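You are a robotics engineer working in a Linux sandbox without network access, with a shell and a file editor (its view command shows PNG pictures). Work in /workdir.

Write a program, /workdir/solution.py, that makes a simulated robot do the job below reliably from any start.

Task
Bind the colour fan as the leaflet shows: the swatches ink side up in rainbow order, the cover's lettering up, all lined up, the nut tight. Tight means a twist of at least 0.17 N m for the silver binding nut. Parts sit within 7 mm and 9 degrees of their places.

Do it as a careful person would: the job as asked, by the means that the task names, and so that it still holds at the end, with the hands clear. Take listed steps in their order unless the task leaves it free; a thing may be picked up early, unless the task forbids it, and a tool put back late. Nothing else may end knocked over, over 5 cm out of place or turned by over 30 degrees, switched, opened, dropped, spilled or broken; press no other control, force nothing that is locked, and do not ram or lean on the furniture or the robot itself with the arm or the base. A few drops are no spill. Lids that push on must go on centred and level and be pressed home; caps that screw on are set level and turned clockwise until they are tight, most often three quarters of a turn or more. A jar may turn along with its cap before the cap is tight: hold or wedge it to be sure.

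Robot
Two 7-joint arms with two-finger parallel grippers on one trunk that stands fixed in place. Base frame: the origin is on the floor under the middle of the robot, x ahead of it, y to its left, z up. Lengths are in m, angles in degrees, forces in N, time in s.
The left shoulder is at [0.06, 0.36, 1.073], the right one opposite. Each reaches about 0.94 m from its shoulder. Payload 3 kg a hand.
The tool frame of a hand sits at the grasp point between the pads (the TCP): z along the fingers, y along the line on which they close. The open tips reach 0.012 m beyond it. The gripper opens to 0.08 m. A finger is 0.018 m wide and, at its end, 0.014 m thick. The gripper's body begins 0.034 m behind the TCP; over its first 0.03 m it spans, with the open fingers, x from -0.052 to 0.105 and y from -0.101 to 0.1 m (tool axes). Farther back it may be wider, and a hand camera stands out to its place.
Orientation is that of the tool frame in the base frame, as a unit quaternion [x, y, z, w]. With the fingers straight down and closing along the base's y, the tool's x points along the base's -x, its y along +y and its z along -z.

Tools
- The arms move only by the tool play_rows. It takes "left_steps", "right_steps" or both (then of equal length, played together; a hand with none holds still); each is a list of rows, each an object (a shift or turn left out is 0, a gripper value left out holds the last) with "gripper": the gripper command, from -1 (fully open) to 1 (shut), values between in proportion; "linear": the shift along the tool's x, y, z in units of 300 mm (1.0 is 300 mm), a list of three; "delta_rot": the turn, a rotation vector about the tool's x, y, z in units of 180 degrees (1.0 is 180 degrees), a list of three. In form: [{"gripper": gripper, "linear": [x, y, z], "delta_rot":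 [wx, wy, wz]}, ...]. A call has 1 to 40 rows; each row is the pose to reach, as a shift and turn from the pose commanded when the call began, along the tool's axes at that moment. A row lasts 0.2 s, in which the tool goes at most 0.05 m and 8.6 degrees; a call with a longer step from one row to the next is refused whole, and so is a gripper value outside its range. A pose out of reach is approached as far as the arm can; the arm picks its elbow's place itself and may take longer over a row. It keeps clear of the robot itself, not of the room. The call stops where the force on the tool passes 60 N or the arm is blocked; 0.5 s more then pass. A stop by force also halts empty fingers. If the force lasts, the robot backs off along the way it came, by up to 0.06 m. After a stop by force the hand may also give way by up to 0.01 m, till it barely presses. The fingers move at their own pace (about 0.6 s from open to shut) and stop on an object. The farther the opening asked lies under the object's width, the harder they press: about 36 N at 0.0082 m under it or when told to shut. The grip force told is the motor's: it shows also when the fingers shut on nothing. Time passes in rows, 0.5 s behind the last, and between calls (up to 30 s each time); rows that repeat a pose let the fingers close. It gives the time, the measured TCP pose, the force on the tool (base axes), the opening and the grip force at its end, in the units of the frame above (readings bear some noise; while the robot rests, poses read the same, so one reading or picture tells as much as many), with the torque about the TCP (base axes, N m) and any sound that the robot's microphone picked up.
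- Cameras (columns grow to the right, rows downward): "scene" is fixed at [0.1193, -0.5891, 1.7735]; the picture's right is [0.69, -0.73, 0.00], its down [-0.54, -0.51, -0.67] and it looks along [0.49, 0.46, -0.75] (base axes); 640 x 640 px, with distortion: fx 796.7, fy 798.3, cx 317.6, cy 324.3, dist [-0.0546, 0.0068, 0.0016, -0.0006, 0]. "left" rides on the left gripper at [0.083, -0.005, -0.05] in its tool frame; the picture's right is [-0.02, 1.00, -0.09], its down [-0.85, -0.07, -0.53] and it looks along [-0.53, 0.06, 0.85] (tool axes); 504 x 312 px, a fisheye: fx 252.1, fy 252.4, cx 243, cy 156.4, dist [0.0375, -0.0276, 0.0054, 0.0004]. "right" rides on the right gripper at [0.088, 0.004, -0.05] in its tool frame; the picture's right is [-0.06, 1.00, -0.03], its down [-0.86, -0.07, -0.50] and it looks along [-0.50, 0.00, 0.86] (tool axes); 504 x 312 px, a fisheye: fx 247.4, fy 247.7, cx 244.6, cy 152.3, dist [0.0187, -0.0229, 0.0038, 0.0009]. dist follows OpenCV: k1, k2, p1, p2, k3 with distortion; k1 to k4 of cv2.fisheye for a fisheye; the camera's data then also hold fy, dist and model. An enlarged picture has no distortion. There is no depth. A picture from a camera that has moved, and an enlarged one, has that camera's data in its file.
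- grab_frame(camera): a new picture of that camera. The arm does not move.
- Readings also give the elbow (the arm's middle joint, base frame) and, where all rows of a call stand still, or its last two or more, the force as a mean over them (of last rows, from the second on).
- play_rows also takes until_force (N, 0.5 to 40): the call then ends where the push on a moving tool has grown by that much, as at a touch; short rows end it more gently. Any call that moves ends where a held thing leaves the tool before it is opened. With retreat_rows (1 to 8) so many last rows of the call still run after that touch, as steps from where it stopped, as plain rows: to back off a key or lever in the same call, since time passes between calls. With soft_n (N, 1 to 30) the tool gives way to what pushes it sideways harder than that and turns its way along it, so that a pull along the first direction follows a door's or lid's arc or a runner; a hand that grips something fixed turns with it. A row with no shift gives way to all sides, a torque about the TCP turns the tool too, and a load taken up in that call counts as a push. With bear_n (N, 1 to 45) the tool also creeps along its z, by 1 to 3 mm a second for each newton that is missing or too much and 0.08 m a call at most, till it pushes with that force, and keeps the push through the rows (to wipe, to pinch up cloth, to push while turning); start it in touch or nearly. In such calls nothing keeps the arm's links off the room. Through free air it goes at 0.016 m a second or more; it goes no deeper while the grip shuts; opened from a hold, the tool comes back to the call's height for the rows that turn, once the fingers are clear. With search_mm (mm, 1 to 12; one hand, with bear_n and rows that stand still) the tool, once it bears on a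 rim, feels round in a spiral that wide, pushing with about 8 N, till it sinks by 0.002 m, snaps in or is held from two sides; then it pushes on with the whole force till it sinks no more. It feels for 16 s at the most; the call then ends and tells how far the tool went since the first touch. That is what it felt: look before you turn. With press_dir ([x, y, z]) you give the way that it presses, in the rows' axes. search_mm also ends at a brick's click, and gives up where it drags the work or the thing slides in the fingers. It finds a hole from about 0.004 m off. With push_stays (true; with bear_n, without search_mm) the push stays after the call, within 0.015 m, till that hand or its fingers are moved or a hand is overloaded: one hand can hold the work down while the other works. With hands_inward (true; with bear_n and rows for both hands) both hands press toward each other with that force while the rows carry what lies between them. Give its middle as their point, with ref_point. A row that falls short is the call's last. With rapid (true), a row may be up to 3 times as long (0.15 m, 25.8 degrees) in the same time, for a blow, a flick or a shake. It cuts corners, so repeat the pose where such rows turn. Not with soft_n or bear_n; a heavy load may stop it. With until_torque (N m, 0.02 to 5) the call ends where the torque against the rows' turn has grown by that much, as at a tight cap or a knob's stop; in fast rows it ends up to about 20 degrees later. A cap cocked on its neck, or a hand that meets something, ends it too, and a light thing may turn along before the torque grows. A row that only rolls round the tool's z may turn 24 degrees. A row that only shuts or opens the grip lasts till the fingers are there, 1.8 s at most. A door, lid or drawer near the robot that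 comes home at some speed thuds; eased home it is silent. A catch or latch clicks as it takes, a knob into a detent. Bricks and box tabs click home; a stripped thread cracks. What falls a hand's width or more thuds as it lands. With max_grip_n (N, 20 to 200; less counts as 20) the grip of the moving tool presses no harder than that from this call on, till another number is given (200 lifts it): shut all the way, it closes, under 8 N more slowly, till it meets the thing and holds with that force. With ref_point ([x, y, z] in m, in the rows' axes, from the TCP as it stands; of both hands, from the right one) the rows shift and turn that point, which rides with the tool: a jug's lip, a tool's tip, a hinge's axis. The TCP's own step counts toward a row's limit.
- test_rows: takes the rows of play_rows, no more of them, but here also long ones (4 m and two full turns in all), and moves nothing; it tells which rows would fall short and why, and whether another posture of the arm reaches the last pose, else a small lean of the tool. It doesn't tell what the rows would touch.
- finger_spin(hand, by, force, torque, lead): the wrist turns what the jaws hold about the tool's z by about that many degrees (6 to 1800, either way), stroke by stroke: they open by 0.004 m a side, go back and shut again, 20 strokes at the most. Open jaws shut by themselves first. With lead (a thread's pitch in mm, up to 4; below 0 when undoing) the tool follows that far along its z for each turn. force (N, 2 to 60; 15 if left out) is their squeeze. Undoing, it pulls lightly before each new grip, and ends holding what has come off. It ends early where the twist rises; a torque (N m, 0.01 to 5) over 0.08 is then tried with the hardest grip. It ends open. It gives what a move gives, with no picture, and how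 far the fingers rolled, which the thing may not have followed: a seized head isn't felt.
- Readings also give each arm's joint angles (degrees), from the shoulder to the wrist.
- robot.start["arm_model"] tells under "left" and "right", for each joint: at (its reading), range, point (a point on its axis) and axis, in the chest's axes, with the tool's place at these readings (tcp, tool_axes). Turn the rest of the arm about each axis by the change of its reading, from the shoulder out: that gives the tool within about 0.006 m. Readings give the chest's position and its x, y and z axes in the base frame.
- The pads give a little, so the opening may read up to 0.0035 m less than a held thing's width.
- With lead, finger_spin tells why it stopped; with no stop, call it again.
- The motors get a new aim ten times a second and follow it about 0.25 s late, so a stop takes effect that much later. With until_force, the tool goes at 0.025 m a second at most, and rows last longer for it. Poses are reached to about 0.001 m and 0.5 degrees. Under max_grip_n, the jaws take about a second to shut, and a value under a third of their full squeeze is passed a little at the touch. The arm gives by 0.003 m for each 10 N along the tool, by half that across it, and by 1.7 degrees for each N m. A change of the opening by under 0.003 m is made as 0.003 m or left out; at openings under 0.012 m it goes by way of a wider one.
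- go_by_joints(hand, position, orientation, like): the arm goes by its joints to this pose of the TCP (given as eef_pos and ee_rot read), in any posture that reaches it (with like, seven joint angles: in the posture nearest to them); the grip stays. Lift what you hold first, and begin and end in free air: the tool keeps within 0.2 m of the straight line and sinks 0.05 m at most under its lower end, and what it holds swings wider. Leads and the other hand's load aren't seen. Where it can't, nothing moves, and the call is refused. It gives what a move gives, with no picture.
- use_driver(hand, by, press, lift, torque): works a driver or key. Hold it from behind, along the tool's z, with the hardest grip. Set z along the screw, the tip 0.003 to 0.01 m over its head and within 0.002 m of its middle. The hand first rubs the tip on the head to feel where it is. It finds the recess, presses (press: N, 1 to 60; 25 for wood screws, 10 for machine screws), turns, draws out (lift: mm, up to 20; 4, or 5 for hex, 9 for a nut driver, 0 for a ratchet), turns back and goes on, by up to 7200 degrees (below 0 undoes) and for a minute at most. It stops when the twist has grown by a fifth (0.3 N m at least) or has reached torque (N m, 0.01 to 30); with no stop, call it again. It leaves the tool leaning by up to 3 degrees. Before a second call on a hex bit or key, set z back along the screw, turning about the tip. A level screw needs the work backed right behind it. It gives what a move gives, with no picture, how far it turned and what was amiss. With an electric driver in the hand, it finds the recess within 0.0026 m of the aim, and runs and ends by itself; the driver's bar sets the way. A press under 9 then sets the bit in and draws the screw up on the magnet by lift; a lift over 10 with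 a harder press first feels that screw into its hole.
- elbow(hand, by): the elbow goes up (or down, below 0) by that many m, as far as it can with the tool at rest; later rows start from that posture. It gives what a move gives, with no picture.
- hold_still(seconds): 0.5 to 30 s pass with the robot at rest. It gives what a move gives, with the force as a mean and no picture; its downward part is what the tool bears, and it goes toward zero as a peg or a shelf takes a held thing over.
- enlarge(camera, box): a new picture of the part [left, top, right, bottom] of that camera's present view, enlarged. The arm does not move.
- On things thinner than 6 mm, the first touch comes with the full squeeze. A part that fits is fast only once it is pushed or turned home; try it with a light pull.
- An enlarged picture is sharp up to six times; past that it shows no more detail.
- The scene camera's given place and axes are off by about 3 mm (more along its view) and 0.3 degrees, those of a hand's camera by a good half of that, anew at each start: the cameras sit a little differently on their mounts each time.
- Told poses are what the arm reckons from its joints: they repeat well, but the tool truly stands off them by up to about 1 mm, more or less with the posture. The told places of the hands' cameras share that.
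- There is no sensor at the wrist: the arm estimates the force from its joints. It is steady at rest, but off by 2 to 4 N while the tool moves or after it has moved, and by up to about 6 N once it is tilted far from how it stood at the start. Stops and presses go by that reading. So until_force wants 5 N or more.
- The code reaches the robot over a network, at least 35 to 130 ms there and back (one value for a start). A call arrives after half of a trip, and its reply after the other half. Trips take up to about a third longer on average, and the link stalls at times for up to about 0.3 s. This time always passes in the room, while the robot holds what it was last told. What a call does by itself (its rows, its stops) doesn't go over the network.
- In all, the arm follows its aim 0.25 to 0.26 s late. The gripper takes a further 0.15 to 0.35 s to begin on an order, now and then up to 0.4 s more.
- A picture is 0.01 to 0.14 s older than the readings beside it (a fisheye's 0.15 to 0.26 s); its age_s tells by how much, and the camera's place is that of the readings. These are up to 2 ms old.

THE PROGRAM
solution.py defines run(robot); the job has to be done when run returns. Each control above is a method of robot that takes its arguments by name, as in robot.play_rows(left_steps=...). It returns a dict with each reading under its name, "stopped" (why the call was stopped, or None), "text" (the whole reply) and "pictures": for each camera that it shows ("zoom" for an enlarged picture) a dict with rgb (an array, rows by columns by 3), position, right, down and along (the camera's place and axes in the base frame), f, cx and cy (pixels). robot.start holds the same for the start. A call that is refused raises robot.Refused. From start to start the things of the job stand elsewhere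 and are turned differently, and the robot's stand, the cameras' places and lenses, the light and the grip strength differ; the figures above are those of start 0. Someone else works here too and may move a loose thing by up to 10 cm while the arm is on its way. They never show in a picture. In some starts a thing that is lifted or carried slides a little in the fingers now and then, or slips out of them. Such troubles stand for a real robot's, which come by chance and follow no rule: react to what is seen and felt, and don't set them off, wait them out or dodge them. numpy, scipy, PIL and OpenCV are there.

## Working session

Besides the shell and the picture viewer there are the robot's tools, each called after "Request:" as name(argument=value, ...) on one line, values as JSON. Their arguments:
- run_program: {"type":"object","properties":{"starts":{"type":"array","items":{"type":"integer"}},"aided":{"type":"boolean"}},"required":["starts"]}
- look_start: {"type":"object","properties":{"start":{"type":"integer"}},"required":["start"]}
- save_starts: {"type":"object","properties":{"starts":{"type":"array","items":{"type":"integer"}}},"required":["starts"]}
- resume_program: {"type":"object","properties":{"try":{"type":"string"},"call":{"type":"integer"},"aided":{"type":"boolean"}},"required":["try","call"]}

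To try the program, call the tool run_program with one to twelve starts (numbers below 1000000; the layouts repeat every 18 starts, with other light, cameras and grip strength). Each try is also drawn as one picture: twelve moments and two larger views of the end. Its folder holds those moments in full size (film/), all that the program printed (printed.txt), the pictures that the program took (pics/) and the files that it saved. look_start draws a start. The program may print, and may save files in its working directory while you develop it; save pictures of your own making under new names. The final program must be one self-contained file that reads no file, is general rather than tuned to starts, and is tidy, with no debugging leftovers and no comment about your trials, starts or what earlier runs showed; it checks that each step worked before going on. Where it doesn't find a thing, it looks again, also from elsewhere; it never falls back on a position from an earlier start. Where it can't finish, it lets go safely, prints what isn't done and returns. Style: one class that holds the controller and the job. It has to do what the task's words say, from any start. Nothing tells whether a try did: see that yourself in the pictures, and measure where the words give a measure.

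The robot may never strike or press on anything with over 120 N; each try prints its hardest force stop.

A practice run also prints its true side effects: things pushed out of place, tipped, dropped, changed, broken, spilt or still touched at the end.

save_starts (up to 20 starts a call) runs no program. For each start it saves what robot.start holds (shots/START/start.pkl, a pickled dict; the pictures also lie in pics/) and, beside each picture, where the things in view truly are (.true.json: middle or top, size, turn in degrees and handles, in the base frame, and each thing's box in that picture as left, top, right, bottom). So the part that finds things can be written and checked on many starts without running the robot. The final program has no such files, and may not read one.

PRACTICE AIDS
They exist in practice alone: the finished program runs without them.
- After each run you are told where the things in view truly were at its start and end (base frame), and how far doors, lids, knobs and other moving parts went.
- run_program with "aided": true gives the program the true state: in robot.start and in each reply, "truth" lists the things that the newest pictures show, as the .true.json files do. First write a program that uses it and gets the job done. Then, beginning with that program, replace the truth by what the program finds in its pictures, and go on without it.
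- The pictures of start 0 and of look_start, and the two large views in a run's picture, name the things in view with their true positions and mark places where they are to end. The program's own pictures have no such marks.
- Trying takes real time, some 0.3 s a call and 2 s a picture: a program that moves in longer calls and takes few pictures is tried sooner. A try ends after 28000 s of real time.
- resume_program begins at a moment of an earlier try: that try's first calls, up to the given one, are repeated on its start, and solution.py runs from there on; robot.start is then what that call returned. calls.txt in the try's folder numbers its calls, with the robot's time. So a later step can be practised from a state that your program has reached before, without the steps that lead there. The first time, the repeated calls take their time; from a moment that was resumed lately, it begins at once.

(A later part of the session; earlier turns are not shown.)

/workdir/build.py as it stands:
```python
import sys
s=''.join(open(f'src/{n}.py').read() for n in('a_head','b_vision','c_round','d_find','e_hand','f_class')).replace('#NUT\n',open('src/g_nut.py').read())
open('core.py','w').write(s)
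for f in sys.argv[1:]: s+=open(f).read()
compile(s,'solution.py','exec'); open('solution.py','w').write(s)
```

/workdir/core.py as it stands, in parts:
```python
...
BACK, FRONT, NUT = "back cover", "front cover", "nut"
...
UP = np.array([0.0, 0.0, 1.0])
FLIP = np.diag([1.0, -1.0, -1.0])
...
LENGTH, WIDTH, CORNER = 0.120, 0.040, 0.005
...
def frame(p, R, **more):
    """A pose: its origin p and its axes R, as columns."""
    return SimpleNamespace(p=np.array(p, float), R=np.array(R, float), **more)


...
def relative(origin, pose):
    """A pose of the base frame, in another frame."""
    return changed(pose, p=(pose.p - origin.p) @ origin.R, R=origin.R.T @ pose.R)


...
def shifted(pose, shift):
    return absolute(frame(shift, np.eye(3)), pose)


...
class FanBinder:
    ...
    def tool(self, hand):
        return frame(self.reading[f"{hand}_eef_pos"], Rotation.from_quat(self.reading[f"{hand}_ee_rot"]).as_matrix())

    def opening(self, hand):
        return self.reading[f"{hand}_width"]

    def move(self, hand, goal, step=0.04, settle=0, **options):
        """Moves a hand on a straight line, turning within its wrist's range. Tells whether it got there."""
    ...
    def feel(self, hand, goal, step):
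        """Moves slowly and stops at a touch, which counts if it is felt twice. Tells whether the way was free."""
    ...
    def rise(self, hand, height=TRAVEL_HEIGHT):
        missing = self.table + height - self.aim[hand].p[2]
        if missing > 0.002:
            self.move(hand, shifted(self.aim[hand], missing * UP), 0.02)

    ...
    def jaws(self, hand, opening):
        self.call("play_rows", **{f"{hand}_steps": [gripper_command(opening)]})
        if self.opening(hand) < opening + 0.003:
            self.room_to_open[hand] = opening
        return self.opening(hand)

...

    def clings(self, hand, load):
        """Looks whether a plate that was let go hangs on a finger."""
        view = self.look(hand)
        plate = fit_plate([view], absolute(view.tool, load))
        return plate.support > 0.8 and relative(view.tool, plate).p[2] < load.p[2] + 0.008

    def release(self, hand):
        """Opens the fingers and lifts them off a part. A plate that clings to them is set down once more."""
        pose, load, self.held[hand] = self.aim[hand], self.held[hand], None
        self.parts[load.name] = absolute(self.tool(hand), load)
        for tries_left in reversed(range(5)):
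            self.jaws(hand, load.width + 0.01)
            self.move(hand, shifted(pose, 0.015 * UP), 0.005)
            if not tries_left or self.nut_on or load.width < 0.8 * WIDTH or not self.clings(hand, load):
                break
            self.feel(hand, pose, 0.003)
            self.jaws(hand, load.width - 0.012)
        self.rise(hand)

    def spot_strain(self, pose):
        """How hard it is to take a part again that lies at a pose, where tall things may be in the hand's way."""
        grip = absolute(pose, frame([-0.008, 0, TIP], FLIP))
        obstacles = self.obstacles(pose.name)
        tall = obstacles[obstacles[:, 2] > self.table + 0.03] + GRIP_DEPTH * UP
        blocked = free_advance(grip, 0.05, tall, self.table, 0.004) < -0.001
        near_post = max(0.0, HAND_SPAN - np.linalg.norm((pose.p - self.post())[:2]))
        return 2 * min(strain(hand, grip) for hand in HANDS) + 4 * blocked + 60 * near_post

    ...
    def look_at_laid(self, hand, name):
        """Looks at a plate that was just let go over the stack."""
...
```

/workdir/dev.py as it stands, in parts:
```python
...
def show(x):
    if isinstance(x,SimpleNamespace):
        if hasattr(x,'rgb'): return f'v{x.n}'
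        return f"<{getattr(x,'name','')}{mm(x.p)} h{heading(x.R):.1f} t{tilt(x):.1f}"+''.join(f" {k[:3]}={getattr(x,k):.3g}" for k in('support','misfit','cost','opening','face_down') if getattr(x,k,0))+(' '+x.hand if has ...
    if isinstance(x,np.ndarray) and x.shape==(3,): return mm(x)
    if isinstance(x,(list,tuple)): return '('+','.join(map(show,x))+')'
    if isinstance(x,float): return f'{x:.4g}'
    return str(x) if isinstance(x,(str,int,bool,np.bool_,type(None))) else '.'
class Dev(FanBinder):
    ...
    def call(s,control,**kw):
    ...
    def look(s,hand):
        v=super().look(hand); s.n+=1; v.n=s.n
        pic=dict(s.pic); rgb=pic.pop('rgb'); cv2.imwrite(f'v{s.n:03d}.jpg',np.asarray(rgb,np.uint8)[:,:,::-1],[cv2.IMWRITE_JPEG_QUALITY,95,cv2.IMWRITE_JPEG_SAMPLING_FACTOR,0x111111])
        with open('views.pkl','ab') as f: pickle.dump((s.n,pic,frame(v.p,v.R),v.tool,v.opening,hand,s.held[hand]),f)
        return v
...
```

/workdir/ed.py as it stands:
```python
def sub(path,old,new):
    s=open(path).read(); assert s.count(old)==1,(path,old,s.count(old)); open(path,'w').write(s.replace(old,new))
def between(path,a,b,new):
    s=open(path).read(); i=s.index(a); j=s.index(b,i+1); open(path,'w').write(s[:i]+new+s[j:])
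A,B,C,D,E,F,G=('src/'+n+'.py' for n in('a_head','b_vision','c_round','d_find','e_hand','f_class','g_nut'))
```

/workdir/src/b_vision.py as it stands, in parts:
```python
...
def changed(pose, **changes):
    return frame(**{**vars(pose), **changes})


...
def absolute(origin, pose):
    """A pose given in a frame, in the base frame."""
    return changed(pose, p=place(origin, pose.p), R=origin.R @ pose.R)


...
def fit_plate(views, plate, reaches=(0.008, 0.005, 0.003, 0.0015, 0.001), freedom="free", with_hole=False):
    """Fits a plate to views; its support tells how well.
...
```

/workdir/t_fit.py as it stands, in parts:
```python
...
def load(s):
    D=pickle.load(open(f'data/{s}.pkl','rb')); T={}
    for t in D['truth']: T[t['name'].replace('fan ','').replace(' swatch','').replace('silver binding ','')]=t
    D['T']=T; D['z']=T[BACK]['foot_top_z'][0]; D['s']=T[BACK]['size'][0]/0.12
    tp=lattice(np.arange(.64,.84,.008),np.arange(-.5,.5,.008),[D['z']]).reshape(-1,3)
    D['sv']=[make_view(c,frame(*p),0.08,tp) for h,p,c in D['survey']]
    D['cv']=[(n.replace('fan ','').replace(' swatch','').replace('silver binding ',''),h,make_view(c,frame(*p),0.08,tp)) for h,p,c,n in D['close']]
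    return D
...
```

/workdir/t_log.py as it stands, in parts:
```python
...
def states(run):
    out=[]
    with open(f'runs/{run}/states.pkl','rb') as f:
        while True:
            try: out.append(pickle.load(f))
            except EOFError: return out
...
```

View /workdir/view/m.png

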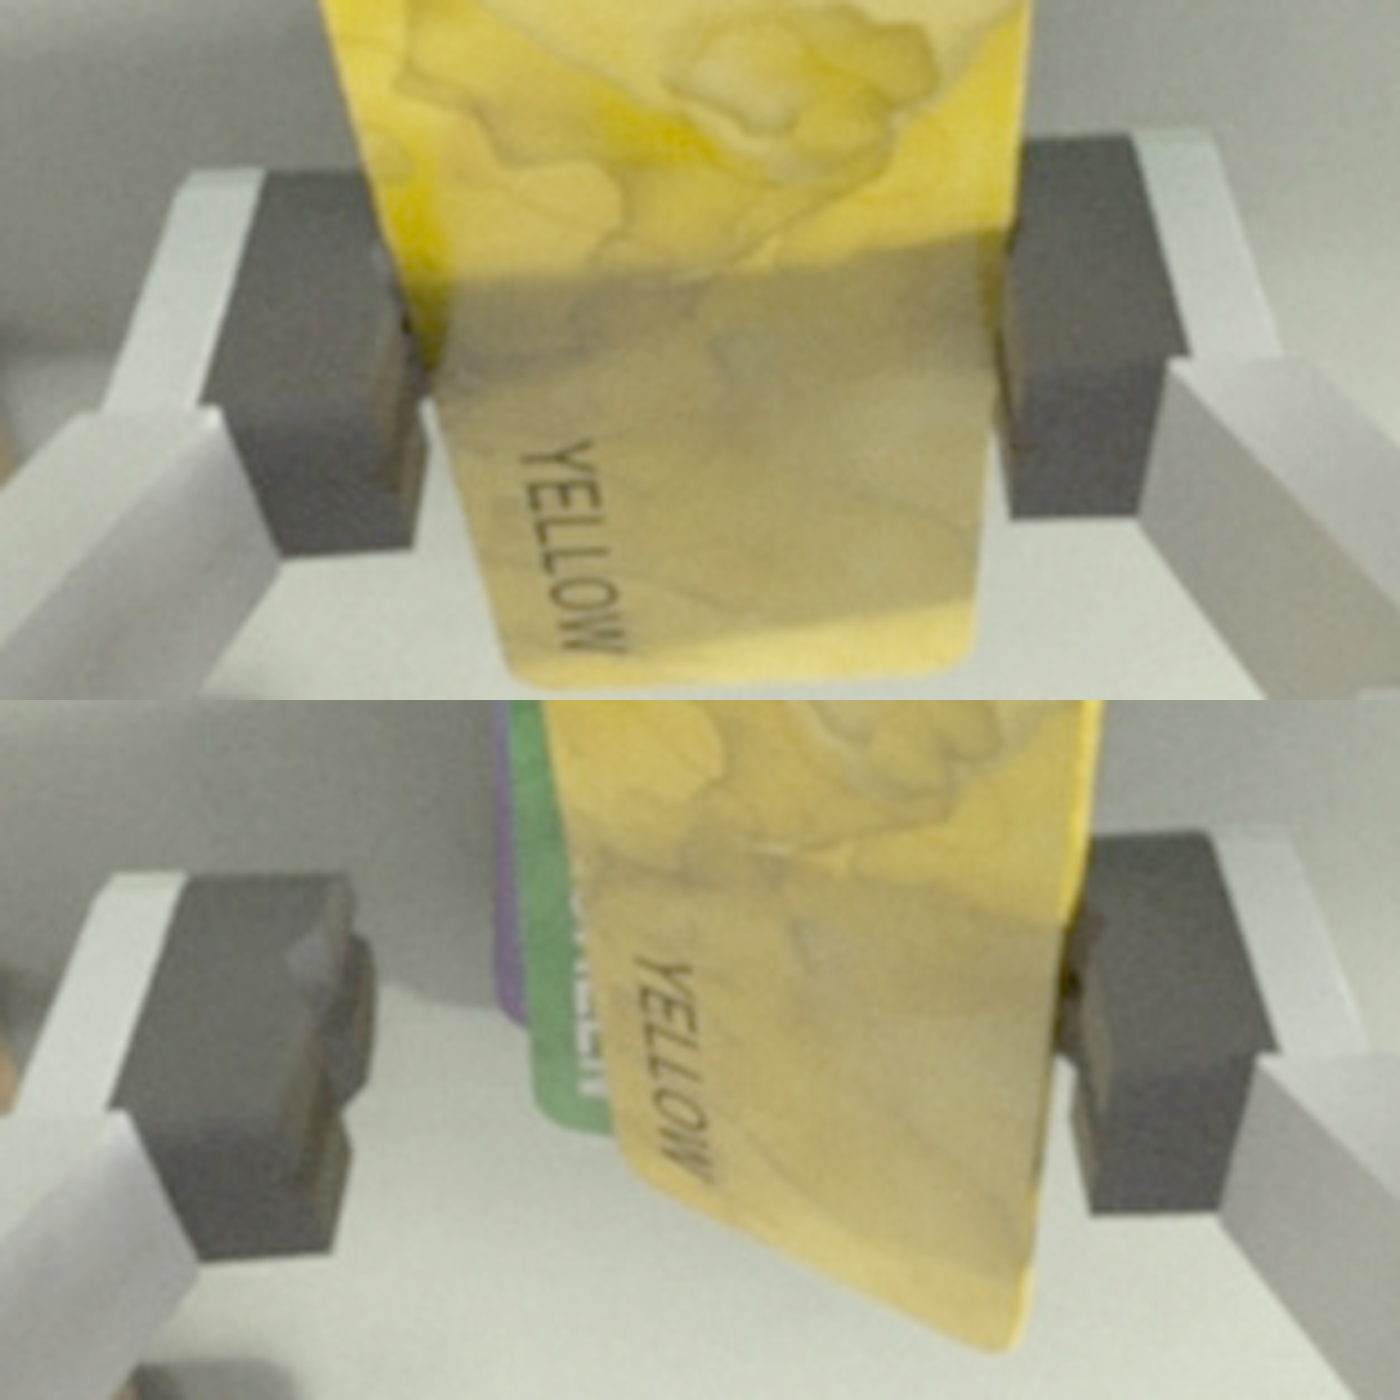

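```bash
cd /workdir && cat dev.py | head -70; sed -n 250,258p runs/060_start170/calls.txt | cut -c1-200; grep -n "grab_frame" runs/060_start170/calls.txt | head
```

```text
import pickle, sys, time, traceback
LOG=open('log.txt','w')
def log(*a): print(*a,file=LOG,flush=True)
def mm(v): return '['+' '.join(f'{x*1e3:.1f}' for x in v)+']'
def show(x):
    if isinstance(x,SimpleNamespace):
        if hasattr(x,'rgb'): return f'v{x.n}'
        return f"<{getattr(x,'name','')}{mm(x.p)} h{heading(x.R):.1f} t{tilt(x):.1f}"+''.join(f" {k[:3]}={getattr(x,k):.3g}" for k in('support','misfit','cost','opening','face_down') if getattr(x,k,0))+(' '+x.hand if hasattr(x,'hand') else '')+(' way'+mm(x.way) if hasattr(x,'way') else '')+'>'
    if isinstance(x,np.ndarray) and x.shape==(3,): return mm(x)
    if isinstance(x,(list,tuple)): return '('+','.join(map(show,x))+')'
    if isinstance(x,float): return f'{x:.4g}'
    return str(x) if isinstance(x,(str,int,bool,np.bool_,type(None))) else '.'
class Dev(FanBinder):
    troubles=0
    def __init__(s,robot):
        super().__init__(robot); s.n=0; s.calls=0; s.T={}; s.depth=0; Dev.t0=s.reading['clock']
    def call(s,control,**kw):
        if s.reading['clock']-s.t0>1150 or s.troubles>7: raise SystemError('cut off')
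        s.calls+=1; r=super().call(control,**kw)
        for t in r.get('truth',[]): s.T[t['name'].replace('fan ','').replace(' swatch','').replace('silver binding ','')]=t
        if control=='enlarge': s.pic=r['pictures']['zoom']
        elif 'left_eef_pos' not in r: pass
        else:
            h=kw.get('hand') or ('left' if 'left_steps' in kw else 'right'); t=s.tool(h)
            log(' '*s.depth+f"#{s.calls} {control} {h} {mm(t.p)} y{heading(t.R@DOWN):.1f} t{tilt(t):.1f} F{r[h+'_contact_force']} Mz{r[h+'_moment'][2]} w{r[h+'_width']} g{r[h+'_grasp_force']} J{r[h+'_joint angles'][2]:.0f} @{r['clock']} {(r['stopped'] or '')[:200]}"+''.join(' SHORT '+l for l in r['text'].split('\n') if 'out of reach' in l)+""+(' TEXT '+' / '.join(l for l in r['text'].split('\n') if not l.startswith(('left_','right_','chest','clock'))) if control!='play_rows' or 'search_mm' in kw else '')+''.join(f' SOUND {v}' for k,v in r.items() if 'sound' in k or 'heard' in k or 'micro' in k))
        return r
    def look(s,hand):
        v=super().look(hand); s.n+=1; v.n=s.n
        pic=dict(s.pic); rgb=pic.pop('rgb'); cv2.imwrite(f'v{s.n:03d}.jpg',np.asarray(rgb,np.uint8)[:,:,::-1],[cv2.IMWRITE_JPEG_QUALITY,95,cv2.IMWRITE_JPEG_SAMPLING_FACTOR,0x111111])
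        with open('views.pkl','ab') as f: pickle.dump((s.n,pic,frame(v.p,v.R),v.tool,v.opening,hand,s.held[hand]),f)
        return v
    def rel(s,hand):
        s.T={}; s.call('grab_frame',camera=hand)
        if NUT in s.T and BACK in s.T: log('   REL nut',(s.T[NUT]['yaw']-s.T[BACK]['yaw'])%360,'cover',wrap(s.T['front cover']['yaw']-s.T[BACK]['yaw']),s.T[NUT]['foot_top_z'],s.T[NUT]['centre'],s.T[NUT]['tilt'],'Mz',s.reading[hand+'_moment'][2])
    def roll(s,hand,degrees,step=23.5,**k):
        r=super().roll(hand,degrees,step,**k)
        if s.opening(hand)<0.03 and (step<5 or r or k.get('max_grip_n',200)<200): s.rel(hand)
        return r
    def seat(s,hand):
        super().seat(hand); log('   SUNK',mm([s.lastpost[2]-absolute(s.tool(hand),s.held[hand]).p[2]])); s.rel(hand)
    def aim_at_post(s,hand,post):
        s.lastpost=post; super().aim_at_post(hand,post)
    def touch_cover(s,hand):
        super().touch_cover(hand); log('   TOUCHED',show(s.held[hand]))
    def twists(s,hand,m):
        log('   STROKE',s.strokes); return super().twists(hand,m)
    def nut_gap(s,hand,m):
        r=super().nut_gap(hand,m); s.rel(hand); return r
    def survey(s):
        super().survey(); log('SURVEY',s.table,s.scale,{h:mm(e) for h,e in s.camera_error.items()},[n for n in (BACK,*ORDER,NUT) if n not in s.parts])
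        if BACK in s.T: log('TRUE',s.T[BACK]['foot_top_z'][0],s.T[BACK]['size'][0]/0.12)
    def persist(s,step,*a):
        r=super().persist(step,*a); s.save(); return r
    def save(s):
        with open('states.pkl','ab') as f: pickle.dump({k:v for k,v in vars(s).items() if k not in('robot','pic','area','reading','last_view')},f)
        log('SAVED',s.calls,s.stacked[-1],round(s.scale,3))
def traced(name):
    f=getattr(Dev,name)
    def g(s,*a,**k):
        if name in OPEN: log(' '*s.depth+name.upper(),*map(show,a))
        s.depth+=1
        try: r=f(s,*a,**k)
        except Trouble as e:
            if not hasattr(e,'seen'): e.seen=1; Dev.troubles+='slip' not in str(e); log('TROUBLE',name,e,'#',s.calls,'v',s.n)
            raise
        finally: s.depth-=1
        more=''
        if name=='check_load': more=show(s.held[a[0]])
250 346.2 s play_rows
251 346.3 s enlarge
252 348.5 s play_rows
253 349.9 s play_rows
254 350.8 s play_rows
255 352.1 s play_rows
256 352.2 s enlarge
257 353.4 s play_rows
258 354.3 s play_rows
91:91 136.2 s grab_frame
92:92 136.3 s grab_frame
169:169 238.3 s grab_frame
170:170 238.3 s grab_frame
216:216 303.7 s grab_frame
217:217 303.7 s grab_frame
522:522 740.5 s grab_frame
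523:523 740.6 s grab_frame
```

```bash
cd /workdir && cat > x_cling.py <<'E'

def run(robot):
    d=Dev(robot); Dev.t0=1e6; h='right'; d.table=0.7385
    base=d.tool(h)
    def off(tag):
        d.T={}; d.call('grab_frame',camera=h); t=d.tool(h)
        y=d.T['yellow']; print(tag,np.round(relative(t,frame(y['centre'],np.eye(3))).p*1e3),y['yaw'],y['tilt'],round((y['centre'][2]-d.table)*1e3),[(d.T[n]['yaw'],d.T[n]['tilt']) for n in (BACK,'green') if n in d.T])
    off('start')
    d.jaws(h,0.0468); off('open')
    d.move(h,shifted(base,-0.004*UP),0.002); off('down4')
    d.move(h,shifted(base,-0.008*UP),0.002); off('down8')
    d.jaws(h,0.056); off('wider')
    d.move(h,shifted(base,0.002*UP),0.004); off('up')
    d.move(h,shifted(base,0.015*UP),0.004); off('up15')
E
python3 build.py dev.py x_cling.py
```

```text
(no output)
```

Request:
resume_program(try="060_start170", call=253, aided=true)

```text
start 170: the program ran to its end; ended at 357 s after 13 calls; force stops 0; side effects: the hand isn't clear of sf teal; picture: runs/061_start170/film.png
truly, at the start (base frame, m): fan back cover middle [0.635, 0.196, 0.76], turned -35.0 degrees; purple swatch middle [0.802, 0.298, 0.755], turned 168.0 degrees; blue swatch middle [0.763, 0.153, 0.755], turned 157.0 degrees; teal swatch middle [0.825, 0.369, 0.755], turned 165.0 degrees; green swatch middle [0.83, -0.269, 0.755], turned -168.0 degrees; yellow swatch middle [0.783, -0.042, 0.755], turned -171.0 degrees; orange swatch middle [0.815, -0.196, 0.755], turned 16.0 degrees; red swatch middle [0.779, 0.218, 0.755], turned -11.0 degrees; fan front cover middle [0.803, -0.123, 0.755], turned 172.0 degrees; silver binding nut middle [0.64, -0.315, 0.747], turned 98.0 degrees; drying rack middle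 [0.813, -0.155, 0.746], turned -79.0 degrees
truly, at the end (base frame, m): fan back cover middle [0.629, 0.087, 0.76], turned 72.0 degrees; purple swatch middle [0.628, 0.086, 0.748], turned 73.0 degrees; blue swatch middle [0.626, 0.088, 0.751], turned 76.0 degrees; teal swatch middle [0.626, 0.088, 0.754], turned 76.0 degrees; green swatch middle [0.626, 0.087, 0.757], turned 76.0 degrees; yellow swatch middle [0.625, 0.088, 0.76], turned 78.0 degrees; orange swatch middle [0.815, -0.196, 0.755], turned 16.0 degrees; red swatch middle [0.779, 0.218, 0.755], turned -11.0 degrees; fan front cover middle [0.803, -0.123, 0.755], turned 172.0 degrees; silver binding nut middle [0.64, -0.315, 0.747], turned 98.0 degrees; drying rack middle [0.797, 0.258, 0.746], turned -106.0 degrees; drying rack middle [0.813, -0.155, 0.746], turned -79.0 degrees; colour fan leaflet middle [1.0, -0.032, 0.876], turned -89.0 degrees
start [5. 0. 5.] 79.0 0 26 [(75.0, 0), (79.0, 0)]
open [5. 5. 8.] 79.0 8 23 [(72.0, 0), (76.0, 0)]
down4 [5. 4. 7.] 79.0 4 22 [(72.0, 0), (76.0, 0)]
down8 [4. 5. 2.] 78.0 0 20 [(72.0, 0), (76.0, 0)]
wider [5. 5. 1.] 78.0 0 21 [(72.0, 0), (76.0, 0)]
up [ 5.  4. 12.] 78.0 0 21 [(72.0, 0), (76.0, 0)]
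up15 [ 5.  5. 25.] 78.0 0 21 [(72.0, 0), (76.0, 0)]
```

```bash
cd /workdir && cp -r src src_v6 && grep -n "def fit_plate" -A42 src/b_vision.py && python3 - <<'E'
from ed import *
s=open(F).read()
a=s.index('    def clings(self, hand, load):'); b=s.index('    def spot_strain(self, pose):')
new='''    def clings(self, hand, load):
        """Looks whether a plate went along with one of the fingers as they opened."""
        view = self.look(hand)
        plate = fit_plate([view], shifted(absolute(view.tool, load), -0.002 * UP), (0.008, 0.005, 0.003, 0.002))
        return plate.support > 0.6 and abs(relative(plate, view.tool).p[1]) > 0.003

    def release(self, hand):
        """Opens the fingers and lifts them off a part. A plate that clings to one is stripped off and set straight."""
        pose, load, self.held[hand] = self.aim[hand], self.held[hand], None
        self.parts[load.name] = absolute(self.tool(hand), load)
        for tries_left in reversed(range(4)):
            self.jaws(hand, load.width + 0.01)
            if not tries_left or self.nut_on or load.width < 0.8 * WIDTH or not self.clings(hand, load):
                break
            self.feel(hand, shifted(pose, -0.009 * UP), 0.002)
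            self.jaws(hand, load.width + 0.018)
            self.move(hand, shifted(pose, 0.001 * UP), 0.003)
            self.jaws(hand, load.width - 0.012)
        self.move(hand, shifted(pose, 0.015 * UP), 0.005)
        self.rise(hand)

'''
open(F,'w').write(s[:a]+new+s[b:])
E
cat > x_cling.py <<'E'

def load_state(d,run,k):
    with open(f'/workdir/runs/{run}/states.pkl','rb') as f:
        for _ in range(k+1): st=pickle.load(f)
    vars(d).update({k:v for k,v in st.items() if k not in('aim','n','calls','T','depth')}); d.area[...,2]=d.table
class X(Dev):
    def call(d,c,**k):
        r=super().call(c,**k)
        if c=='play_rows':
            h='right'; d.T={}; super().call('grab_frame',camera=h); t=d.tool(h)
            y=d.T['yellow']; print(d.opening(h),round((t.p[2]-d.table)*1e3),np.round(relative(t,frame(y['centre'],np.eye(3))).p*1e3),y['yaw'],y['tilt'],round((y['centre'][2]-d.table)*1e3),[(d.T[n]['yaw'],d.T[n]['tilt']) for n in (BACK,'green') if n in d.T])
        return r
    def clings(d,h,l):
        r=super().clings(h,l); print('clings',r); return r
def run(robot):
    d=X(robot); Dev.t0=1e6; h='right'; load_state(d,'060_start170',5); print(d.stacked)
    d.held[h]=changed(d.parts['yellow'],p=np.array([5.1,.1,4.2])/1e3,R=FLIP,width=0.0368)
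    d.release(h); print(show(d.look_at_laid(h,'yellow')))
E
python3 build.py dev.py x_cling.py
```

```text
202:def fit_plate(views, plate, reaches=(0.008, 0.005, 0.003, 0.0015, 0.001), freedom="free", with_hole=False):
203-    """Fits a plate to views; its support tells how well.
204-
205-    A cover's glossy sides may not show its colour, and glare may change a swatch's.
206-    """
207-    colour, thickness = paint(plate), THICKNESS[plate.name]
208-    fit = other = fit_outline(views, plate, reaches, freedom, with_hole, thickness, [colour])
209-    if colour == "brown":
210-        other = fit_outline(views, plate, reaches, freedom, with_hole, 0.0, [colour])
211-    elif colour in GLARE and overhead(views, GLARE[colour], face(plate)).mean() > 0.25:
212-        other = fit_outline(views, plate, reaches, freedom, with_hole, thickness, [colour, GLARE[colour]])
213-    return other if other.closeness > 1.03 * fit.closeness else fit
214-
215-
216-def fit_outline(views, plate, reaches, freedom, with_hole, thickness, colours):
217-    """Moves a plate until its outline lies on the edges of its colour, looking for them less far each time."""
218-    outline, outward = plate_outline(with_hole)
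219-
220-    def moved(change):
221-        axes = plate.R @ Rotation.from_rotvec(change[3:6]).as_matrix()
222-        return changed(plate, p=plate.p + change[:3], R=axes, scale=plate.scale + change[6])
223-
224-    def misses(change):
225-        pose = moved(change)
226-        return np.concatenate([np.sum((project(view, place(pose, local * pose.scale)) - pixels) * across, 1)
227-                               for view, local, pixels, across, *_ in found]) + change[7]
228-
229-    leeway = np.array(LEEWAY[freedom]) + 1e-7
230-    for reach in reaches:
231-        found, visible = [], []
232-        normals = outward @ plate.R.T, np.cross(UP, outward) @ plate.R.T
233-        for view in views:
234-            facing = np.sum((view.p - place(plate, outline * plate.scale)) * normals[0], 1) > 0
235-            local = outline - np.outer(facing, UP) * thickness
236-            points = place(plate, local * plate.scale)
237-            found.append((view, local, *find_edges(view, colours, points, normals, reach)))
238-            visible.extend(seen(view, view.clear, points))
239-        trust, coloured = np.concatenate([item[-2:] for item in found], axis=1)
240-        slack = np.repeat([max(0.7, 0.3 * reach * view.focal[0] / np.linalg.norm(plate.p - view.p)) for view in views],
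241-                          len(outline))
242-        change = np.zeros(8)
243-        start = misses(change)
244-        slopes = np.stack([(misses(step) - start) / 1e-5 for step in 1e-5 * np.eye(8)], 1)
```

Request:
resume_program(try="060_start170", call=253, aided=true)

```text
start 170: the program ran to its end; ended at 361 s after 21 calls; force stops 0; side effects: none; picture: runs/062_start170/film.png
truly, at the start (base frame, m): fan back cover middle [0.635, 0.196, 0.76], turned -35.0 degrees; purple swatch middle [0.802, 0.298, 0.755], turned 168.0 degrees; blue swatch middle [0.763, 0.153, 0.755], turned 157.0 degrees; teal swatch middle [0.825, 0.369, 0.755], turned 165.0 degrees; green swatch middle [0.83, -0.269, 0.755], turned -168.0 degrees; yellow swatch middle [0.783, -0.042, 0.755], turned -171.0 degrees; orange swatch middle [0.815, -0.196, 0.755], turned 16.0 degrees; red swatch middle [0.779, 0.218, 0.755], turned -11.0 degrees; fan front cover middle [0.803, -0.123, 0.755], turned 172.0 degrees; silver binding nut middle [0.64, -0.315, 0.747], turned 98.0 degrees; drying rack middle [0.813, -0.155, 0.746], turned -79.0 degrees
truly, at the end (base frame, m): fan back cover middle [0.629, 0.087, 0.76], turned 73.0 degrees; purple swatch middle [0.628, 0.086, 0.748], turned 73.0 degrees; blue swatch middle [0.626, 0.088, 0.751], turned 77.0 degrees; teal swatch middle [0.626, 0.088, 0.754], turned 78.0 degrees; green swatch middle [0.627, 0.087, 0.757], turned 77.0 degrees; yellow swatch middle [0.629, 0.086, 0.76], turned 73.0 degrees; orange swatch middle [0.815, -0.196, 0.755], turned 16.0 degrees; red swatch middle [0.779, 0.218, 0.755], turned -11.0 degrees; fan front cover middle [0.803, -0.123, 0.755], turned 172.0 degrees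; drying rack middle [0.797, 0.258, 0.746], turned -106.0 degrees; drying rack middle [0.813, -0.155, 0.746], turned -79.0 degrees; colour fan leaflet middle [1.0, -0.032, 0.876], turned -89.0 degrees
['back cover', 'purple', 'blue', 'teal', 'green']
0.0468 31 [5. 5. 8.] 79.0 8 23 [(72.0, 0), (76.0, 0)]
clings True
0.0468 22 [5. 4. 3.] 78.0 0 20 [(72.0, 0), (76.0, 0)]
0.0548 22 [5. 4. 2.] 78.0 0 21 [(72.0, 0), (76.0, 0)]
0.0548 32 [ 5.  4. 11.] 78.0 0 21 [(72.0, 0), (76.0, 0)]
0.038 32 [ 6.  0. 12.] 73.0 0 20 [(72.0, 0), (77.0, 0)]
0.0472 32 [ 7.  0. 11.] 73.0 0 21 [(73.0, 0), (77.0, 0)]
clings False
0.0472 46 [ 6.  0. 25.] 73.0 0 21 [(73.0, 0), (77.0, 0)]
0.0472 90 [ 7.  0. 69.] 73.0 0 21 [(73.0, 0), (77.0, 0)]
0.0472 110 [ 5. -1. 89.] 73.0 0 21 [(73.0, 0), (77.0, 0)]
<yellow[628.4 84.5 760.9] h-106.9 t0.0 sup=1 mis=0.0113>
```

```bash
cd /workdir && python3 - <<'E'
from ed import *
sub(F,"            self.move(hand, shifted(pose, 0.001 * UP), 0.003)\n            self.jaws(hand, load.width - 0.012)","            self.move(hand, pose, 0.003)\n            self.jaws(hand, load.width - 0.012)")
E
python3 build.py; awk 'length>120' solution.py; wc -l solution.py; grep -n -E "truth|open\(|pickle|log\(" solution.py
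```

```text
1853 solution.py
38:# Colours against the table's: log(R/G) and log(B/G), their spread along and across
208:    logs = np.log(view.rgb + 8)
280:        contrast = np.linalg.norm(fall(np.log(rgb + 20), 5), axis=-1)
374:    smooth = cv2.GaussianBlur(np.log(view.rgb + 20), (0, 0), blur)
501:            lighter = np.log(rgb[..., 2].mean() / (np.median(seen(view, view.rgb, face(end))[:, 2]) + 8))
502:            strokes = np.log(rgb[..., 1])
```

Request:
run_program(starts=[173,174,175,176,177,178,179,180,181,182,183,184])

```text
start 173: the program ran to its end; ended at 967 s after 669 calls; force stops 0; side effects: none; picture: runs/063_start173/film.png
truly, at the start (base frame, m): fan back cover middle [0.625, 0.059, 0.771], turned -93.0 degrees; purple swatch middle [0.732, -0.076, 0.761], turned 4.0 degrees; blue swatch middle [0.811, 0.377, 0.759], turned -19.0 degrees; teal swatch middle [0.746, 0.182, 0.761], turned -19.0 degrees; green swatch middle [0.738, -0.144, 0.76], turned 4.0 degrees; yellow swatch middle [0.79, 0.312, 0.763], turned -18.0 degrees; orange swatch middle [0.743, -0.213, 0.759], turned 4.0 degrees; red swatch middle [0.768, 0.247, 0.763], turned -18.0 degrees; fan front cover middle [0.727, -0.004, 0.76], turned 5.0 degrees; silver binding nut middle [0.821, 0.099, 0.757], turned 134.0 degrees; drying rack middle [0.791, -0.139, 0.754], turned -80.0 degrees; drying rack middle [0.768, 0.296, 0.754], turned -77.0 degrees
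truly, at the end (base frame, m): fan back cover middle [0.639, 0.081, 0.771], turned 69.0 degrees; purple swatch middle [0.639, 0.08, 0.758], turned 69.0 degrees; blue swatch middle [0.639, 0.08, 0.761], turned 69.0 degrees; teal swatch middle [0.639, 0.08, 0.765], turned 69.0 degrees; green swatch middle [0.639, 0.08, 0.768], turned 69.0 degrees; yellow swatch middle [0.639, 0.08, 0.771], turned 69.0 degrees; orange swatch middle [0.639, 0.08, 0.774], turned 69.0 degrees; red swatch middle [0.639, 0.08, 0.777], turned 69.0 degrees; fan front cover middle [0.64, 0.08, 0.781], turned 68.0 degrees; silver binding nut middle [0.622, 0.037, 0.793], turned 125.0 degrees

start 174: the program ran to its end; ended at 755 s after 564 calls; force stops 0; side effects: none; picture: runs/063_start174/film.png
truly, at the start (base frame, m): fan back cover middle [0.633, -0.168, 0.759], turned 50.0 degrees; purple swatch middle [0.78, -0.211, 0.754], turned 15.0 degrees; blue swatch middle [0.655, 0.196, 0.754], turned -1.0 degrees; teal swatch middle [0.662, 0.269, 0.754], turned -176.0 degrees; green swatch middle [0.665, 0.343, 0.754], turned 1.0 degrees; yellow swatch middle [0.777, -0.275, 0.754], turned 7.0 degrees; orange swatch middle [0.769, -0.132, 0.754], turned 7.0 degrees; red swatch middle [0.774, -0.062, 0.754], turned 0.0 degrees; fan front cover middle [0.648, 0.126, 0.754], turned 10.0 degrees; silver binding nut middle [0.711, 0.061, 0.746], turned -147.0 degrees; drying rack middle [0.659, 0.233, 0.745], turned -97.0 degrees; drying rack middle [0.778, -0.17, 0.745], turned -87.0 degrees
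truly, at the end (base frame, m): fan back cover middle [0.604, -0.124, 0.758], turned -69.0 degrees; purple swatch middle [0.604, -0.124, 0.747], turned -69.0 degrees; blue swatch middle [0.604, -0.124, 0.75], turned -69.0 degrees; teal swatch middle [0.604, -0.124, 0.753], turned -69.0 degrees; green swatch middle [0.604, -0.123, 0.756], turned -69.0 degrees; yellow swatch middle [0.604, -0.123, 0.758], turned -69.0 degrees; orange swatch middle [0.604, -0.124, 0.761], turned -69.0 degrees; red swatch middle [0.604, -0.124, 0.764], turned -68.0 degrees; fan front cover middle [0.601, -0.125, 0.767], turned -73.0 degrees; silver binding nut middle [0.589, -0.085, 0.778], turned -114.0 degrees

start 175: the program ran to its end; ended at 721 s after 478 calls; force stops 0; side effects: none; picture: runs/063_start175/film.png
truly, at the start (base frame, m): fan back cover middle [0.755, 0.019, 0.757], turned 41.0 degrees; purple swatch middle [0.778, 0.286, 0.751], turned -15.0 degrees; blue swatch middle [0.803, 0.439, 0.751], turned 173.0 degrees; teal swatch middle [0.773, -0.186, 0.751], turned 145.0 degrees; green swatch middle [0.806, -0.118, 0.751], turned 135.0 degrees; yellow swatch middle [0.736, -0.246, 0.751], turned 142.0 degrees; orange swatch middle [0.701, -0.322, 0.751], turned 171.0 degrees; red swatch middle [0.768, 0.208, 0.751], turned -172.0 degrees; fan front cover middle [0.789, 0.358, 0.752], turned 146.0 degrees; silver binding nut middle [0.672, 0.211, 0.744], turned -13.0 degrees; drying rack middle [0.757, -0.22, 0.743], turned -118.0 degrees
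truly, at the end (base frame, m): fan back cover middle [0.684, 0.008, 0.757], turned 67.0 degrees; purple swatch middle [0.684, 0.008, 0.746], turned 68.0 degrees; blue swatch middle [0.684, 0.008, 0.748], turned 68.0 degrees; teal swatch middle [0.684, 0.007, 0.751], turned 68.0 degrees; green swatch middle [0.684, 0.008, 0.754], turned 68.0 degrees; yellow swatch middle [0.684, 0.008, 0.757], turned 68.0 degrees; orange swatch middle [0.684, 0.007, 0.759], turned 68.0 degrees; red swatch middle [0.684, 0.008, 0.762], turned 68.0 degrees; fan front cover middle [0.684, 0.008, 0.766], turned 67.0 degrees; silver binding nut middle [0.668, -0.03, 0.776], turned 101.0 degrees

start 176: the program ran to its end; ended at 836 s after 580 calls; force stops 0; side effects: none; picture: runs/063_start176/film.png
truly, at the start (base frame, m): fan back cover middle [0.729, 0.197, 0.754], turned -160.0 degrees; purple swatch middle [0.81, -0.093, 0.746], turned 5.0 degrees; blue swatch middle [0.73, 0.537, 0.732], turned 13.0 degrees; teal swatch middle [0.771, 0.318, 0.746], turned 18.0 degrees; green swatch middle [0.816, -0.164, 0.742], turned 4.0 degrees; yellow swatch middle [0.746, 0.467, 0.741], turned 13.0 degrees; orange swatch middle [0.821, -0.236, 0.732], turned 5.0 degrees; red swatch middle [0.761, 0.397, 0.746], turned 13.0 degrees; fan front cover middle [0.804, -0.022, 0.747], turned 5.0 degrees; silver binding nut middle [0.617, 0.393, 0.74], turned 94.0 degrees; drying rack middle [0.811, 0.443, 0.738], turned -106.0 degrees
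truly, at the end (base frame, m): fan back cover middle [0.667, 0.033, 0.754], turned 68.0 degrees; purple swatch middle [0.667, 0.032, 0.741], turned 69.0 degrees; blue swatch middle [0.667, 0.032, 0.744], turned 69.0 degrees; teal swatch middle [0.667, 0.032, 0.747], turned 69.0 degrees; green swatch middle [0.667, 0.032, 0.751], turned 69.0 degrees; yellow swatch middle [0.668, 0.032, 0.754], turned 69.0 degrees; orange swatch middle [0.668, 0.032, 0.757], turned 68.0 degrees; red swatch middle [0.668, 0.032, 0.76], turned 68.0 degrees; fan front cover middle [0.669, 0.033, 0.763], turned 67.0 degrees; silver binding nut middle [0.651, -0.01, 0.775], turned -82.0 degrees

start 177: the program ran to its end; ended at 1242 s after 787 calls; force stops 0; side effects: none; picture: runs/063_start177/film.png
truly, at the start (base frame, m): fan back cover middle [0.682, 0.282, 0.765], turned -84.0 degrees; purple swatch middle [0.791, -0.034, 0.756], turned -3.0 degrees; blue swatch middle [0.82, 0.395, 0.756], turned 7.0 degrees; teal swatch middle [0.84, 0.197, 0.75], turned 17.0 degrees; green swatch middle [0.788, -0.104, 0.756], turned -3.0 degrees; yellow swatch middle [0.824, 0.314, 0.756], turned 6.0 degrees; orange swatch middle [0.784, -0.173, 0.756], turned -3.0 degrees; red swatch middle [0.837, 0.257, 0.753], turned 6.0 degrees; fan front cover middle [0.795, 0.035, 0.756], turned -3.0 degrees; silver binding nut middle [0.874, 0.102, 0.751], turned -68.0 degrees; drying rack middle [0.769, -0.076, 0.748], turned -84.0 degrees
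truly, at the end (base frame, m): fan back cover middle [0.675, 0.047, 0.765], turned -76.0 degrees; purple swatch middle [0.674, 0.048, 0.752], turned -76.0 degrees; blue swatch middle [0.674, 0.047, 0.755], turned -76.0 degrees; teal swatch middle [0.674, 0.048, 0.758], turned -76.0 degrees; green swatch middle [0.675, 0.048, 0.761], turned -76.0 degrees; yellow swatch middle [0.674, 0.047, 0.765], turned -76.0 degrees; orange swatch middle [0.674, 0.048, 0.768], turned -76.0 degrees; red swatch middle [0.675, 0.048, 0.771], turned -76.0 degrees; fan front cover middle [0.675, 0.047, 0.775], turned -76.0 degrees; silver binding nut middle [0.732, 0.19, 0.754], turned -3.0 degrees
Stopped because the nut was not found. Not done: binding the fan with the nut.

start 178: the program ran to its end; ended at 1316 s after 814 calls; force stops 0; side effects: none; picture: runs/063_start178/film.png
truly, at the start (base frame, m): fan back cover middle [0.77, -0.087, 0.767], turned 62.0 degrees; purple swatch middle [0.766, 0.201, 0.759], turned 13.0 degrees; blue swatch middle [0.761, 0.271, 0.754], turned 11.0 degrees; teal swatch middle [0.805, 0.063, 0.757], turned 11.0 degrees; green swatch middle [0.78, 0.114, 0.759], turned 12.0 degrees; yellow swatch middle [0.713, -0.315, 0.759], turned 32.0 degrees; orange swatch middle [0.782, -0.437, 0.759], turned 25.0 degrees; red swatch middle [0.767, -0.361, 0.759], turned 14.0 degrees; fan front cover middle [0.689, -0.244, 0.746], turned 26.0 degrees; silver binding nut middle [0.615, -0.064, 0.754], turned -150.0 degrees; drying rack middle [0.773, -0.386, 0.751], turned -61.0 degrees; drying rack middle [0.788, 0.144, 0.751], turned -43.0 degrees
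truly, at the end (base frame, m): fan back cover middle [0.626, 0.04, 0.767], turned 88.0 degrees; purple swatch middle [0.626, 0.039, 0.755], turned 88.0 degrees; blue swatch middle [0.627, 0.039, 0.758], turned 88.0 degrees; teal swatch middle [0.627, 0.039, 0.761], turned 88.0 degrees; green swatch middle [0.626, 0.039, 0.764], turned 89.0 degrees; yellow swatch middle [0.633, 0.038, 0.767], turned 79.0 degrees; orange swatch middle [0.641, 0.037, 0.77], turned 69.0 degrees; red swatch middle [0.643, 0.036, 0.773], turned 67.0 degrees; fan front cover middle [0.704, -0.127, 0.746], turned -11.0 degrees; silver binding nut middle [0.615, -0.064, 0.754], turned -150.0 degrees; drying rack middle [0.773, -0.387, 0.751], turned -61.0 degrees
Stopped because the back cover does not stay where both arms reach it. Not done: adding the front cover, binding the fan with the nut.

start 179: the program ran to its end; ended at 977 s after 628 calls; force stops 0; side effects: none; picture: runs/063_start179/film.png
truly, at the start (base frame, m): fan back cover middle [0.732, -0.067, 0.767], turned -99.0 degrees; purple swatch middle [0.836, -0.27, 0.762], turned 10.0 degrees; blue swatch middle [0.829, -0.411, 0.762], turned -171.0 degrees; teal swatch middle [0.829, 0.143, 0.762], turned -166.0 degrees; green swatch middle [0.822, 0.217, 0.762], turned -178.0 degrees; yellow swatch middle [0.834, -0.344, 0.762], turned -170.0 degrees; orange swatch middle [0.821, 0.287, 0.762], turned 20.0 degrees; red swatch middle [0.848, -0.19, 0.762], turned 2.0 degrees; fan front cover middle [0.839, 0.063, 0.763], turned -173.0 degrees; silver binding nut middle [0.674, -0.292, 0.754], turned -125.0 degrees
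truly, at the end (base frame, m): fan back cover middle [0.688, 0.003, 0.767], turned -87.0 degrees; purple swatch middle [0.688, 0.003, 0.756], turned -87.0 degrees; blue swatch middle [0.688, 0.003, 0.758], turned -87.0 degrees; teal swatch middle [0.688, 0.003, 0.761], turned -87.0 degrees; green swatch middle [0.688, 0.003, 0.764], turned -87.0 degrees; yellow swatch middle [0.688, 0.003, 0.766], turned -87.0 degrees; orange swatch middle [0.688, 0.003, 0.769], turned -87.0 degrees; red swatch middle [0.688, 0.003, 0.772], turned -87.0 degrees; fan front cover middle [0.688, 0.003, 0.775], turned -87.0 degrees; silver binding nut middle [0.686, 0.044, 0.785], turned -110.0 degrees

start 180: the program ran to its end; ended at 819 s after 546 calls; force stops 0; side effects: none; picture: runs/063_start180/film.png
truly, at the start (base frame, m): fan back cover middle [0.602, -0.249, 0.761], turned 33.0 degrees; purple swatch middle [0.76, -0.17, 0.753], turned -4.0 degrees; blue swatch middle [0.731, -0.387, 0.753], turned 177.0 degrees; teal swatch middle [0.747, -0.247, 0.753], turned 177.0 degrees; green swatch middle [0.751, 0.374, 0.753], turned -164.0 degrees; yellow swatch middle [0.74, 0.298, 0.753], turned -3.0 degrees; orange swatch middle [0.734, 0.154, 0.753], turned -11.0 degrees; red swatch middle [0.737, -0.312, 0.753], turned 170.0 degrees; fan front cover middle [0.739, 0.225, 0.753], turned -1.0 degrees; silver binding nut middle [0.721, 0.056, 0.747], turned -83.0 degrees; drying rack middle [0.749, -0.28, 0.744], turned -96.0 degrees; drying rack middle [0.747, 0.262, 0.744], turned -94.0 degrees; colour fan leaflet middle [0.988, -0.092, 0.881], turned -103.0 degrees
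truly, at the end (base frame, m): fan back cover middle [0.598, -0.131, 0.761], turned -68.0 degrees; purple swatch middle [0.598, -0.131, 0.748], turned -68.0 degrees; blue swatch middle [0.598, -0.131, 0.751], turned -68.0 degrees; teal swatch middle [0.598, -0.131, 0.754], turned -68.0 degrees; green swatch middle [0.598, -0.131, 0.758], turned -68.0 degrees; yellow swatch middle [0.598, -0.131, 0.761], turned -68.0 degrees; orange swatch middle [0.597, -0.131, 0.764], turned -68.0 degrees; red swatch middle [0.597, -0.131, 0.767], turned -68.0 degrees; fan front cover middle [0.597, -0.131, 0.77], turned -68.0 degrees; silver binding nut middle [0.581, -0.089, 0.781], turned 74.0 degrees

start 181: the program ran to its end; ended at 834 s after 626 calls; force stops 0; side effects: none; picture: runs/063_start181/film.png
truly, at the start (base frame, m): fan back cover middle [0.598, -0.114, 0.754], turned -64.0 degrees; purple swatch middle [0.715, -0.125, 0.746], turned -21.0 degrees; blue swatch middle [0.596, 0.393, 0.746], turned 19.0 degrees; teal swatch middle [0.664, 0.199, 0.733], turned 16.0 degrees; green swatch middle [0.731, -0.189, 0.746], turned -1.0 degrees; yellow swatch middle [0.618, 0.33, 0.746], turned 19.0 degrees; orange swatch middle [0.729, -0.256, 0.746], turned -1.0 degrees; red swatch middle [0.641, 0.267, 0.746], turned 20.0 degrees; fan front cover middle [0.732, -0.041, 0.747], turned -13.0 degrees; silver binding nut middle [0.611, -0.322, 0.74], turned -1.0 degrees; drying rack middle [0.602, 0.349, 0.738], turned -89.0 degrees; drying rack middle [0.716, -0.137, 0.738], turned -103.0 degrees
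truly, at the end (base frame, m): fan back cover middle [0.586, -0.107, 0.754], turned -85.0 degrees; purple swatch middle [0.586, -0.107, 0.742], turned -85.0 degrees; blue swatch middle [0.586, -0.107, 0.745], turned -85.0 degrees; teal swatch middle [0.586, -0.107, 0.748], turned -85.0 degrees; green swatch middle [0.586, -0.107, 0.751], turned -85.0 degrees; yellow swatch middle [0.586, -0.107, 0.754], turned -85.0 degrees; orange swatch middle [0.586, -0.107, 0.756], turned -85.0 degrees; red swatch middle [0.585, -0.107, 0.759], turned -85.0 degrees; fan front cover middle [0.585, -0.107, 0.763], turned -86.0 degrees; silver binding nut middle [0.582, -0.063, 0.774], turned -125.0 degrees; drying rack middle [0.602, 0.35, 0.738], turned -89.0 degrees

start 182: the program ran to its end; ended at 831 s after 552 calls; force stops 0; side effects: none; picture: runs/063_start182/film.png
truly, at the start (base frame, m): fan back cover middle [0.808, -0.012, 0.767], turned -63.0 degrees; purple swatch middle [0.777, -0.39, 0.76], turned 23.0 degrees; blue swatch middle [0.762, -0.323, 0.76], turned -173.0 degrees; teal swatch middle [0.817, 0.273, 0.76], turned 11.0 degrees; green swatch middle [0.728, -0.182, 0.76], turned -175.0 degrees; yellow swatch middle [0.827, 0.135, 0.76], turned -179.0 degrees; orange swatch middle [0.74, -0.257, 0.76], turned 14.0 degrees; red swatch middle [0.818, 0.348, 0.76], turned 175.0 degrees; fan front cover middle [0.824, 0.204, 0.761], turned -167.0 degrees; silver binding nut middle [0.705, -0.019, 0.753], turned -38.0 degrees; drying rack middle [0.754, -0.289, 0.752], turned -76.0 degrees; drying rack middle [0.826, 0.241, 0.752], turned -85.0 degrees
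truly, at the end (base frame, m): fan back cover middle [0.658, 0.02, 0.767], turned 59.0 degrees; purple swatch middle [0.658, 0.021, 0.755], turned 59.0 degrees; blue swatch middle [0.658, 0.02, 0.758], turned 59.0 degrees; teal swatch middle [0.658, 0.021, 0.761], turned 59.0 degrees; green swatch middle [0.658, 0.021, 0.764], turned 59.0 degrees; yellow swatch middle [0.658, 0.021, 0.766], turned 59.0 degrees; orange swatch middle [0.658, 0.021, 0.769], turned 59.0 degrees; red swatch middle [0.658, 0.02, 0.772], turned 58.0 degrees; fan front cover middle [0.659, 0.019, 0.776], turned 58.0 degrees; silver binding nut middle [0.636, -0.017, 0.786], turned -11.0 degrees

start 183: the program ran to its end; ended at 760 s after 517 calls; force stops 0; side effects: none; picture: runs/063_start183/film.png
truly, at the start (base frame, m): fan back cover middle [0.865, 0.008, 0.761], turned 69.0 degrees; purple swatch middle [0.73, 0.226, 0.756], turned -176.0 degrees; blue swatch middle [0.737, 0.155, 0.756], turned 18.0 degrees; teal swatch middle [0.742, 0.073, 0.756], turned -139.0 degrees; green swatch middle [0.724, 0.298, 0.756], turned -1.0 degrees; yellow swatch middle [0.664, -0.179, 0.756], turned -171.0 degrees; orange swatch middle [0.694, -0.398, 0.756], turned -173.0 degrees; red swatch middle [0.687, -0.323, 0.756], turned -2.0 degrees; fan front cover middle [0.681, -0.25, 0.757], turned -178.0 degrees; silver binding nut middle [0.739, -0.049, 0.748], turned -25.0 degrees; drying rack middle [0.74, 0.189, 0.748], turned -86.0 degrees; drying rack middle [0.686, -0.288, 0.748], turned -82.0 degrees
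truly, at the end (base frame, m): fan back cover middle [0.655, 0.002, 0.761], turned -73.0 degrees; purple swatch middle [0.656, 0.002, 0.75], turned -73.0 degrees; blue swatch middle [0.655, 0.002, 0.752], turned -73.0 degrees; teal swatch middle [0.656, 0.002, 0.755], turned -73.0 degrees; green swatch middle [0.655, 0.002, 0.758], turned -73.0 degrees; yellow swatch middle [0.655, 0.002, 0.761], turned -73.0 degrees; orange swatch middle [0.656, 0.002, 0.764], turned -73.0 degrees; red swatch middle [0.656, 0.002, 0.766], turned -72.0 degrees; fan front cover middle [0.656, 0.002, 0.77], turned -73.0 degrees; silver binding nut middle [0.643, 0.042, 0.78], turned -141.0 degrees; drying rack middle [0.686, -0.288, 0.748], turned -82.0 degrees

start 184: the program ran to its end; ended at 735 s after 488 calls; force stops 0; side effects: none; picture: runs/063_start184/film.png
truly, at the start (base frame, m): fan back cover middle [0.625, 0.208, 0.766], turned -126.0 degrees; purple swatch middle [0.787, -0.162, 0.759], turned -21.0 degrees; blue swatch middle [0.821, 0.35, 0.756], turned -14.0 degrees; teal swatch middle [0.771, 0.16, 0.744], turned -14.0 degrees; green swatch middle [0.788, -0.221, 0.759], turned -11.0 degrees; yellow swatch middle [0.805, 0.287, 0.759], turned -14.0 degrees; orange swatch middle [0.775, -0.286, 0.753], turned -8.0 degrees; red swatch middle [0.789, 0.224, 0.759], turned -14.0 degrees; fan front cover middle [0.813, -0.094, 0.759], turned -11.0 degrees; silver binding nut middle [0.698, 0.08, 0.752], turned -172.0 degrees; drying rack middle [0.775, 0.319, 0.75], turned -92.0 degrees
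truly, at the end (base frame, m): fan back cover middle [0.594, 0.132, 0.766], turned 69.0 degrees; purple swatch middle [0.594, 0.132, 0.753], turned 69.0 degrees; blue swatch middle [0.594, 0.132, 0.756], turned 69.0 degrees; teal swatch middle [0.594, 0.133, 0.759], turned 69.0 degrees; green swatch middle [0.594, 0.133, 0.762], turned 69.0 degrees; yellow swatch middle [0.594, 0.133, 0.765], turned 69.0 degrees; orange swatch middle [0.594, 0.133, 0.769], turned 69.0 degrees; red swatch middle [0.594, 0.132, 0.772], turned 69.0 degrees; fan front cover middle [0.594, 0.132, 0.775], turned 69.0 degrees; silver binding nut middle [0.577, 0.089, 0.787], turned 114.0 degrees
```

```bash
cd /workdir; for s in 177 178; do ls runs/063_start$s/pics | grep -c png; ls runs/063_start$s/pics | tail -3; done; python3 build.py dev.py
```

```text
275
841_zoom.png
843_zoom.json
843_zoom.png
156
857_zoom.png
861_zoom.json
861_zoom.png
```

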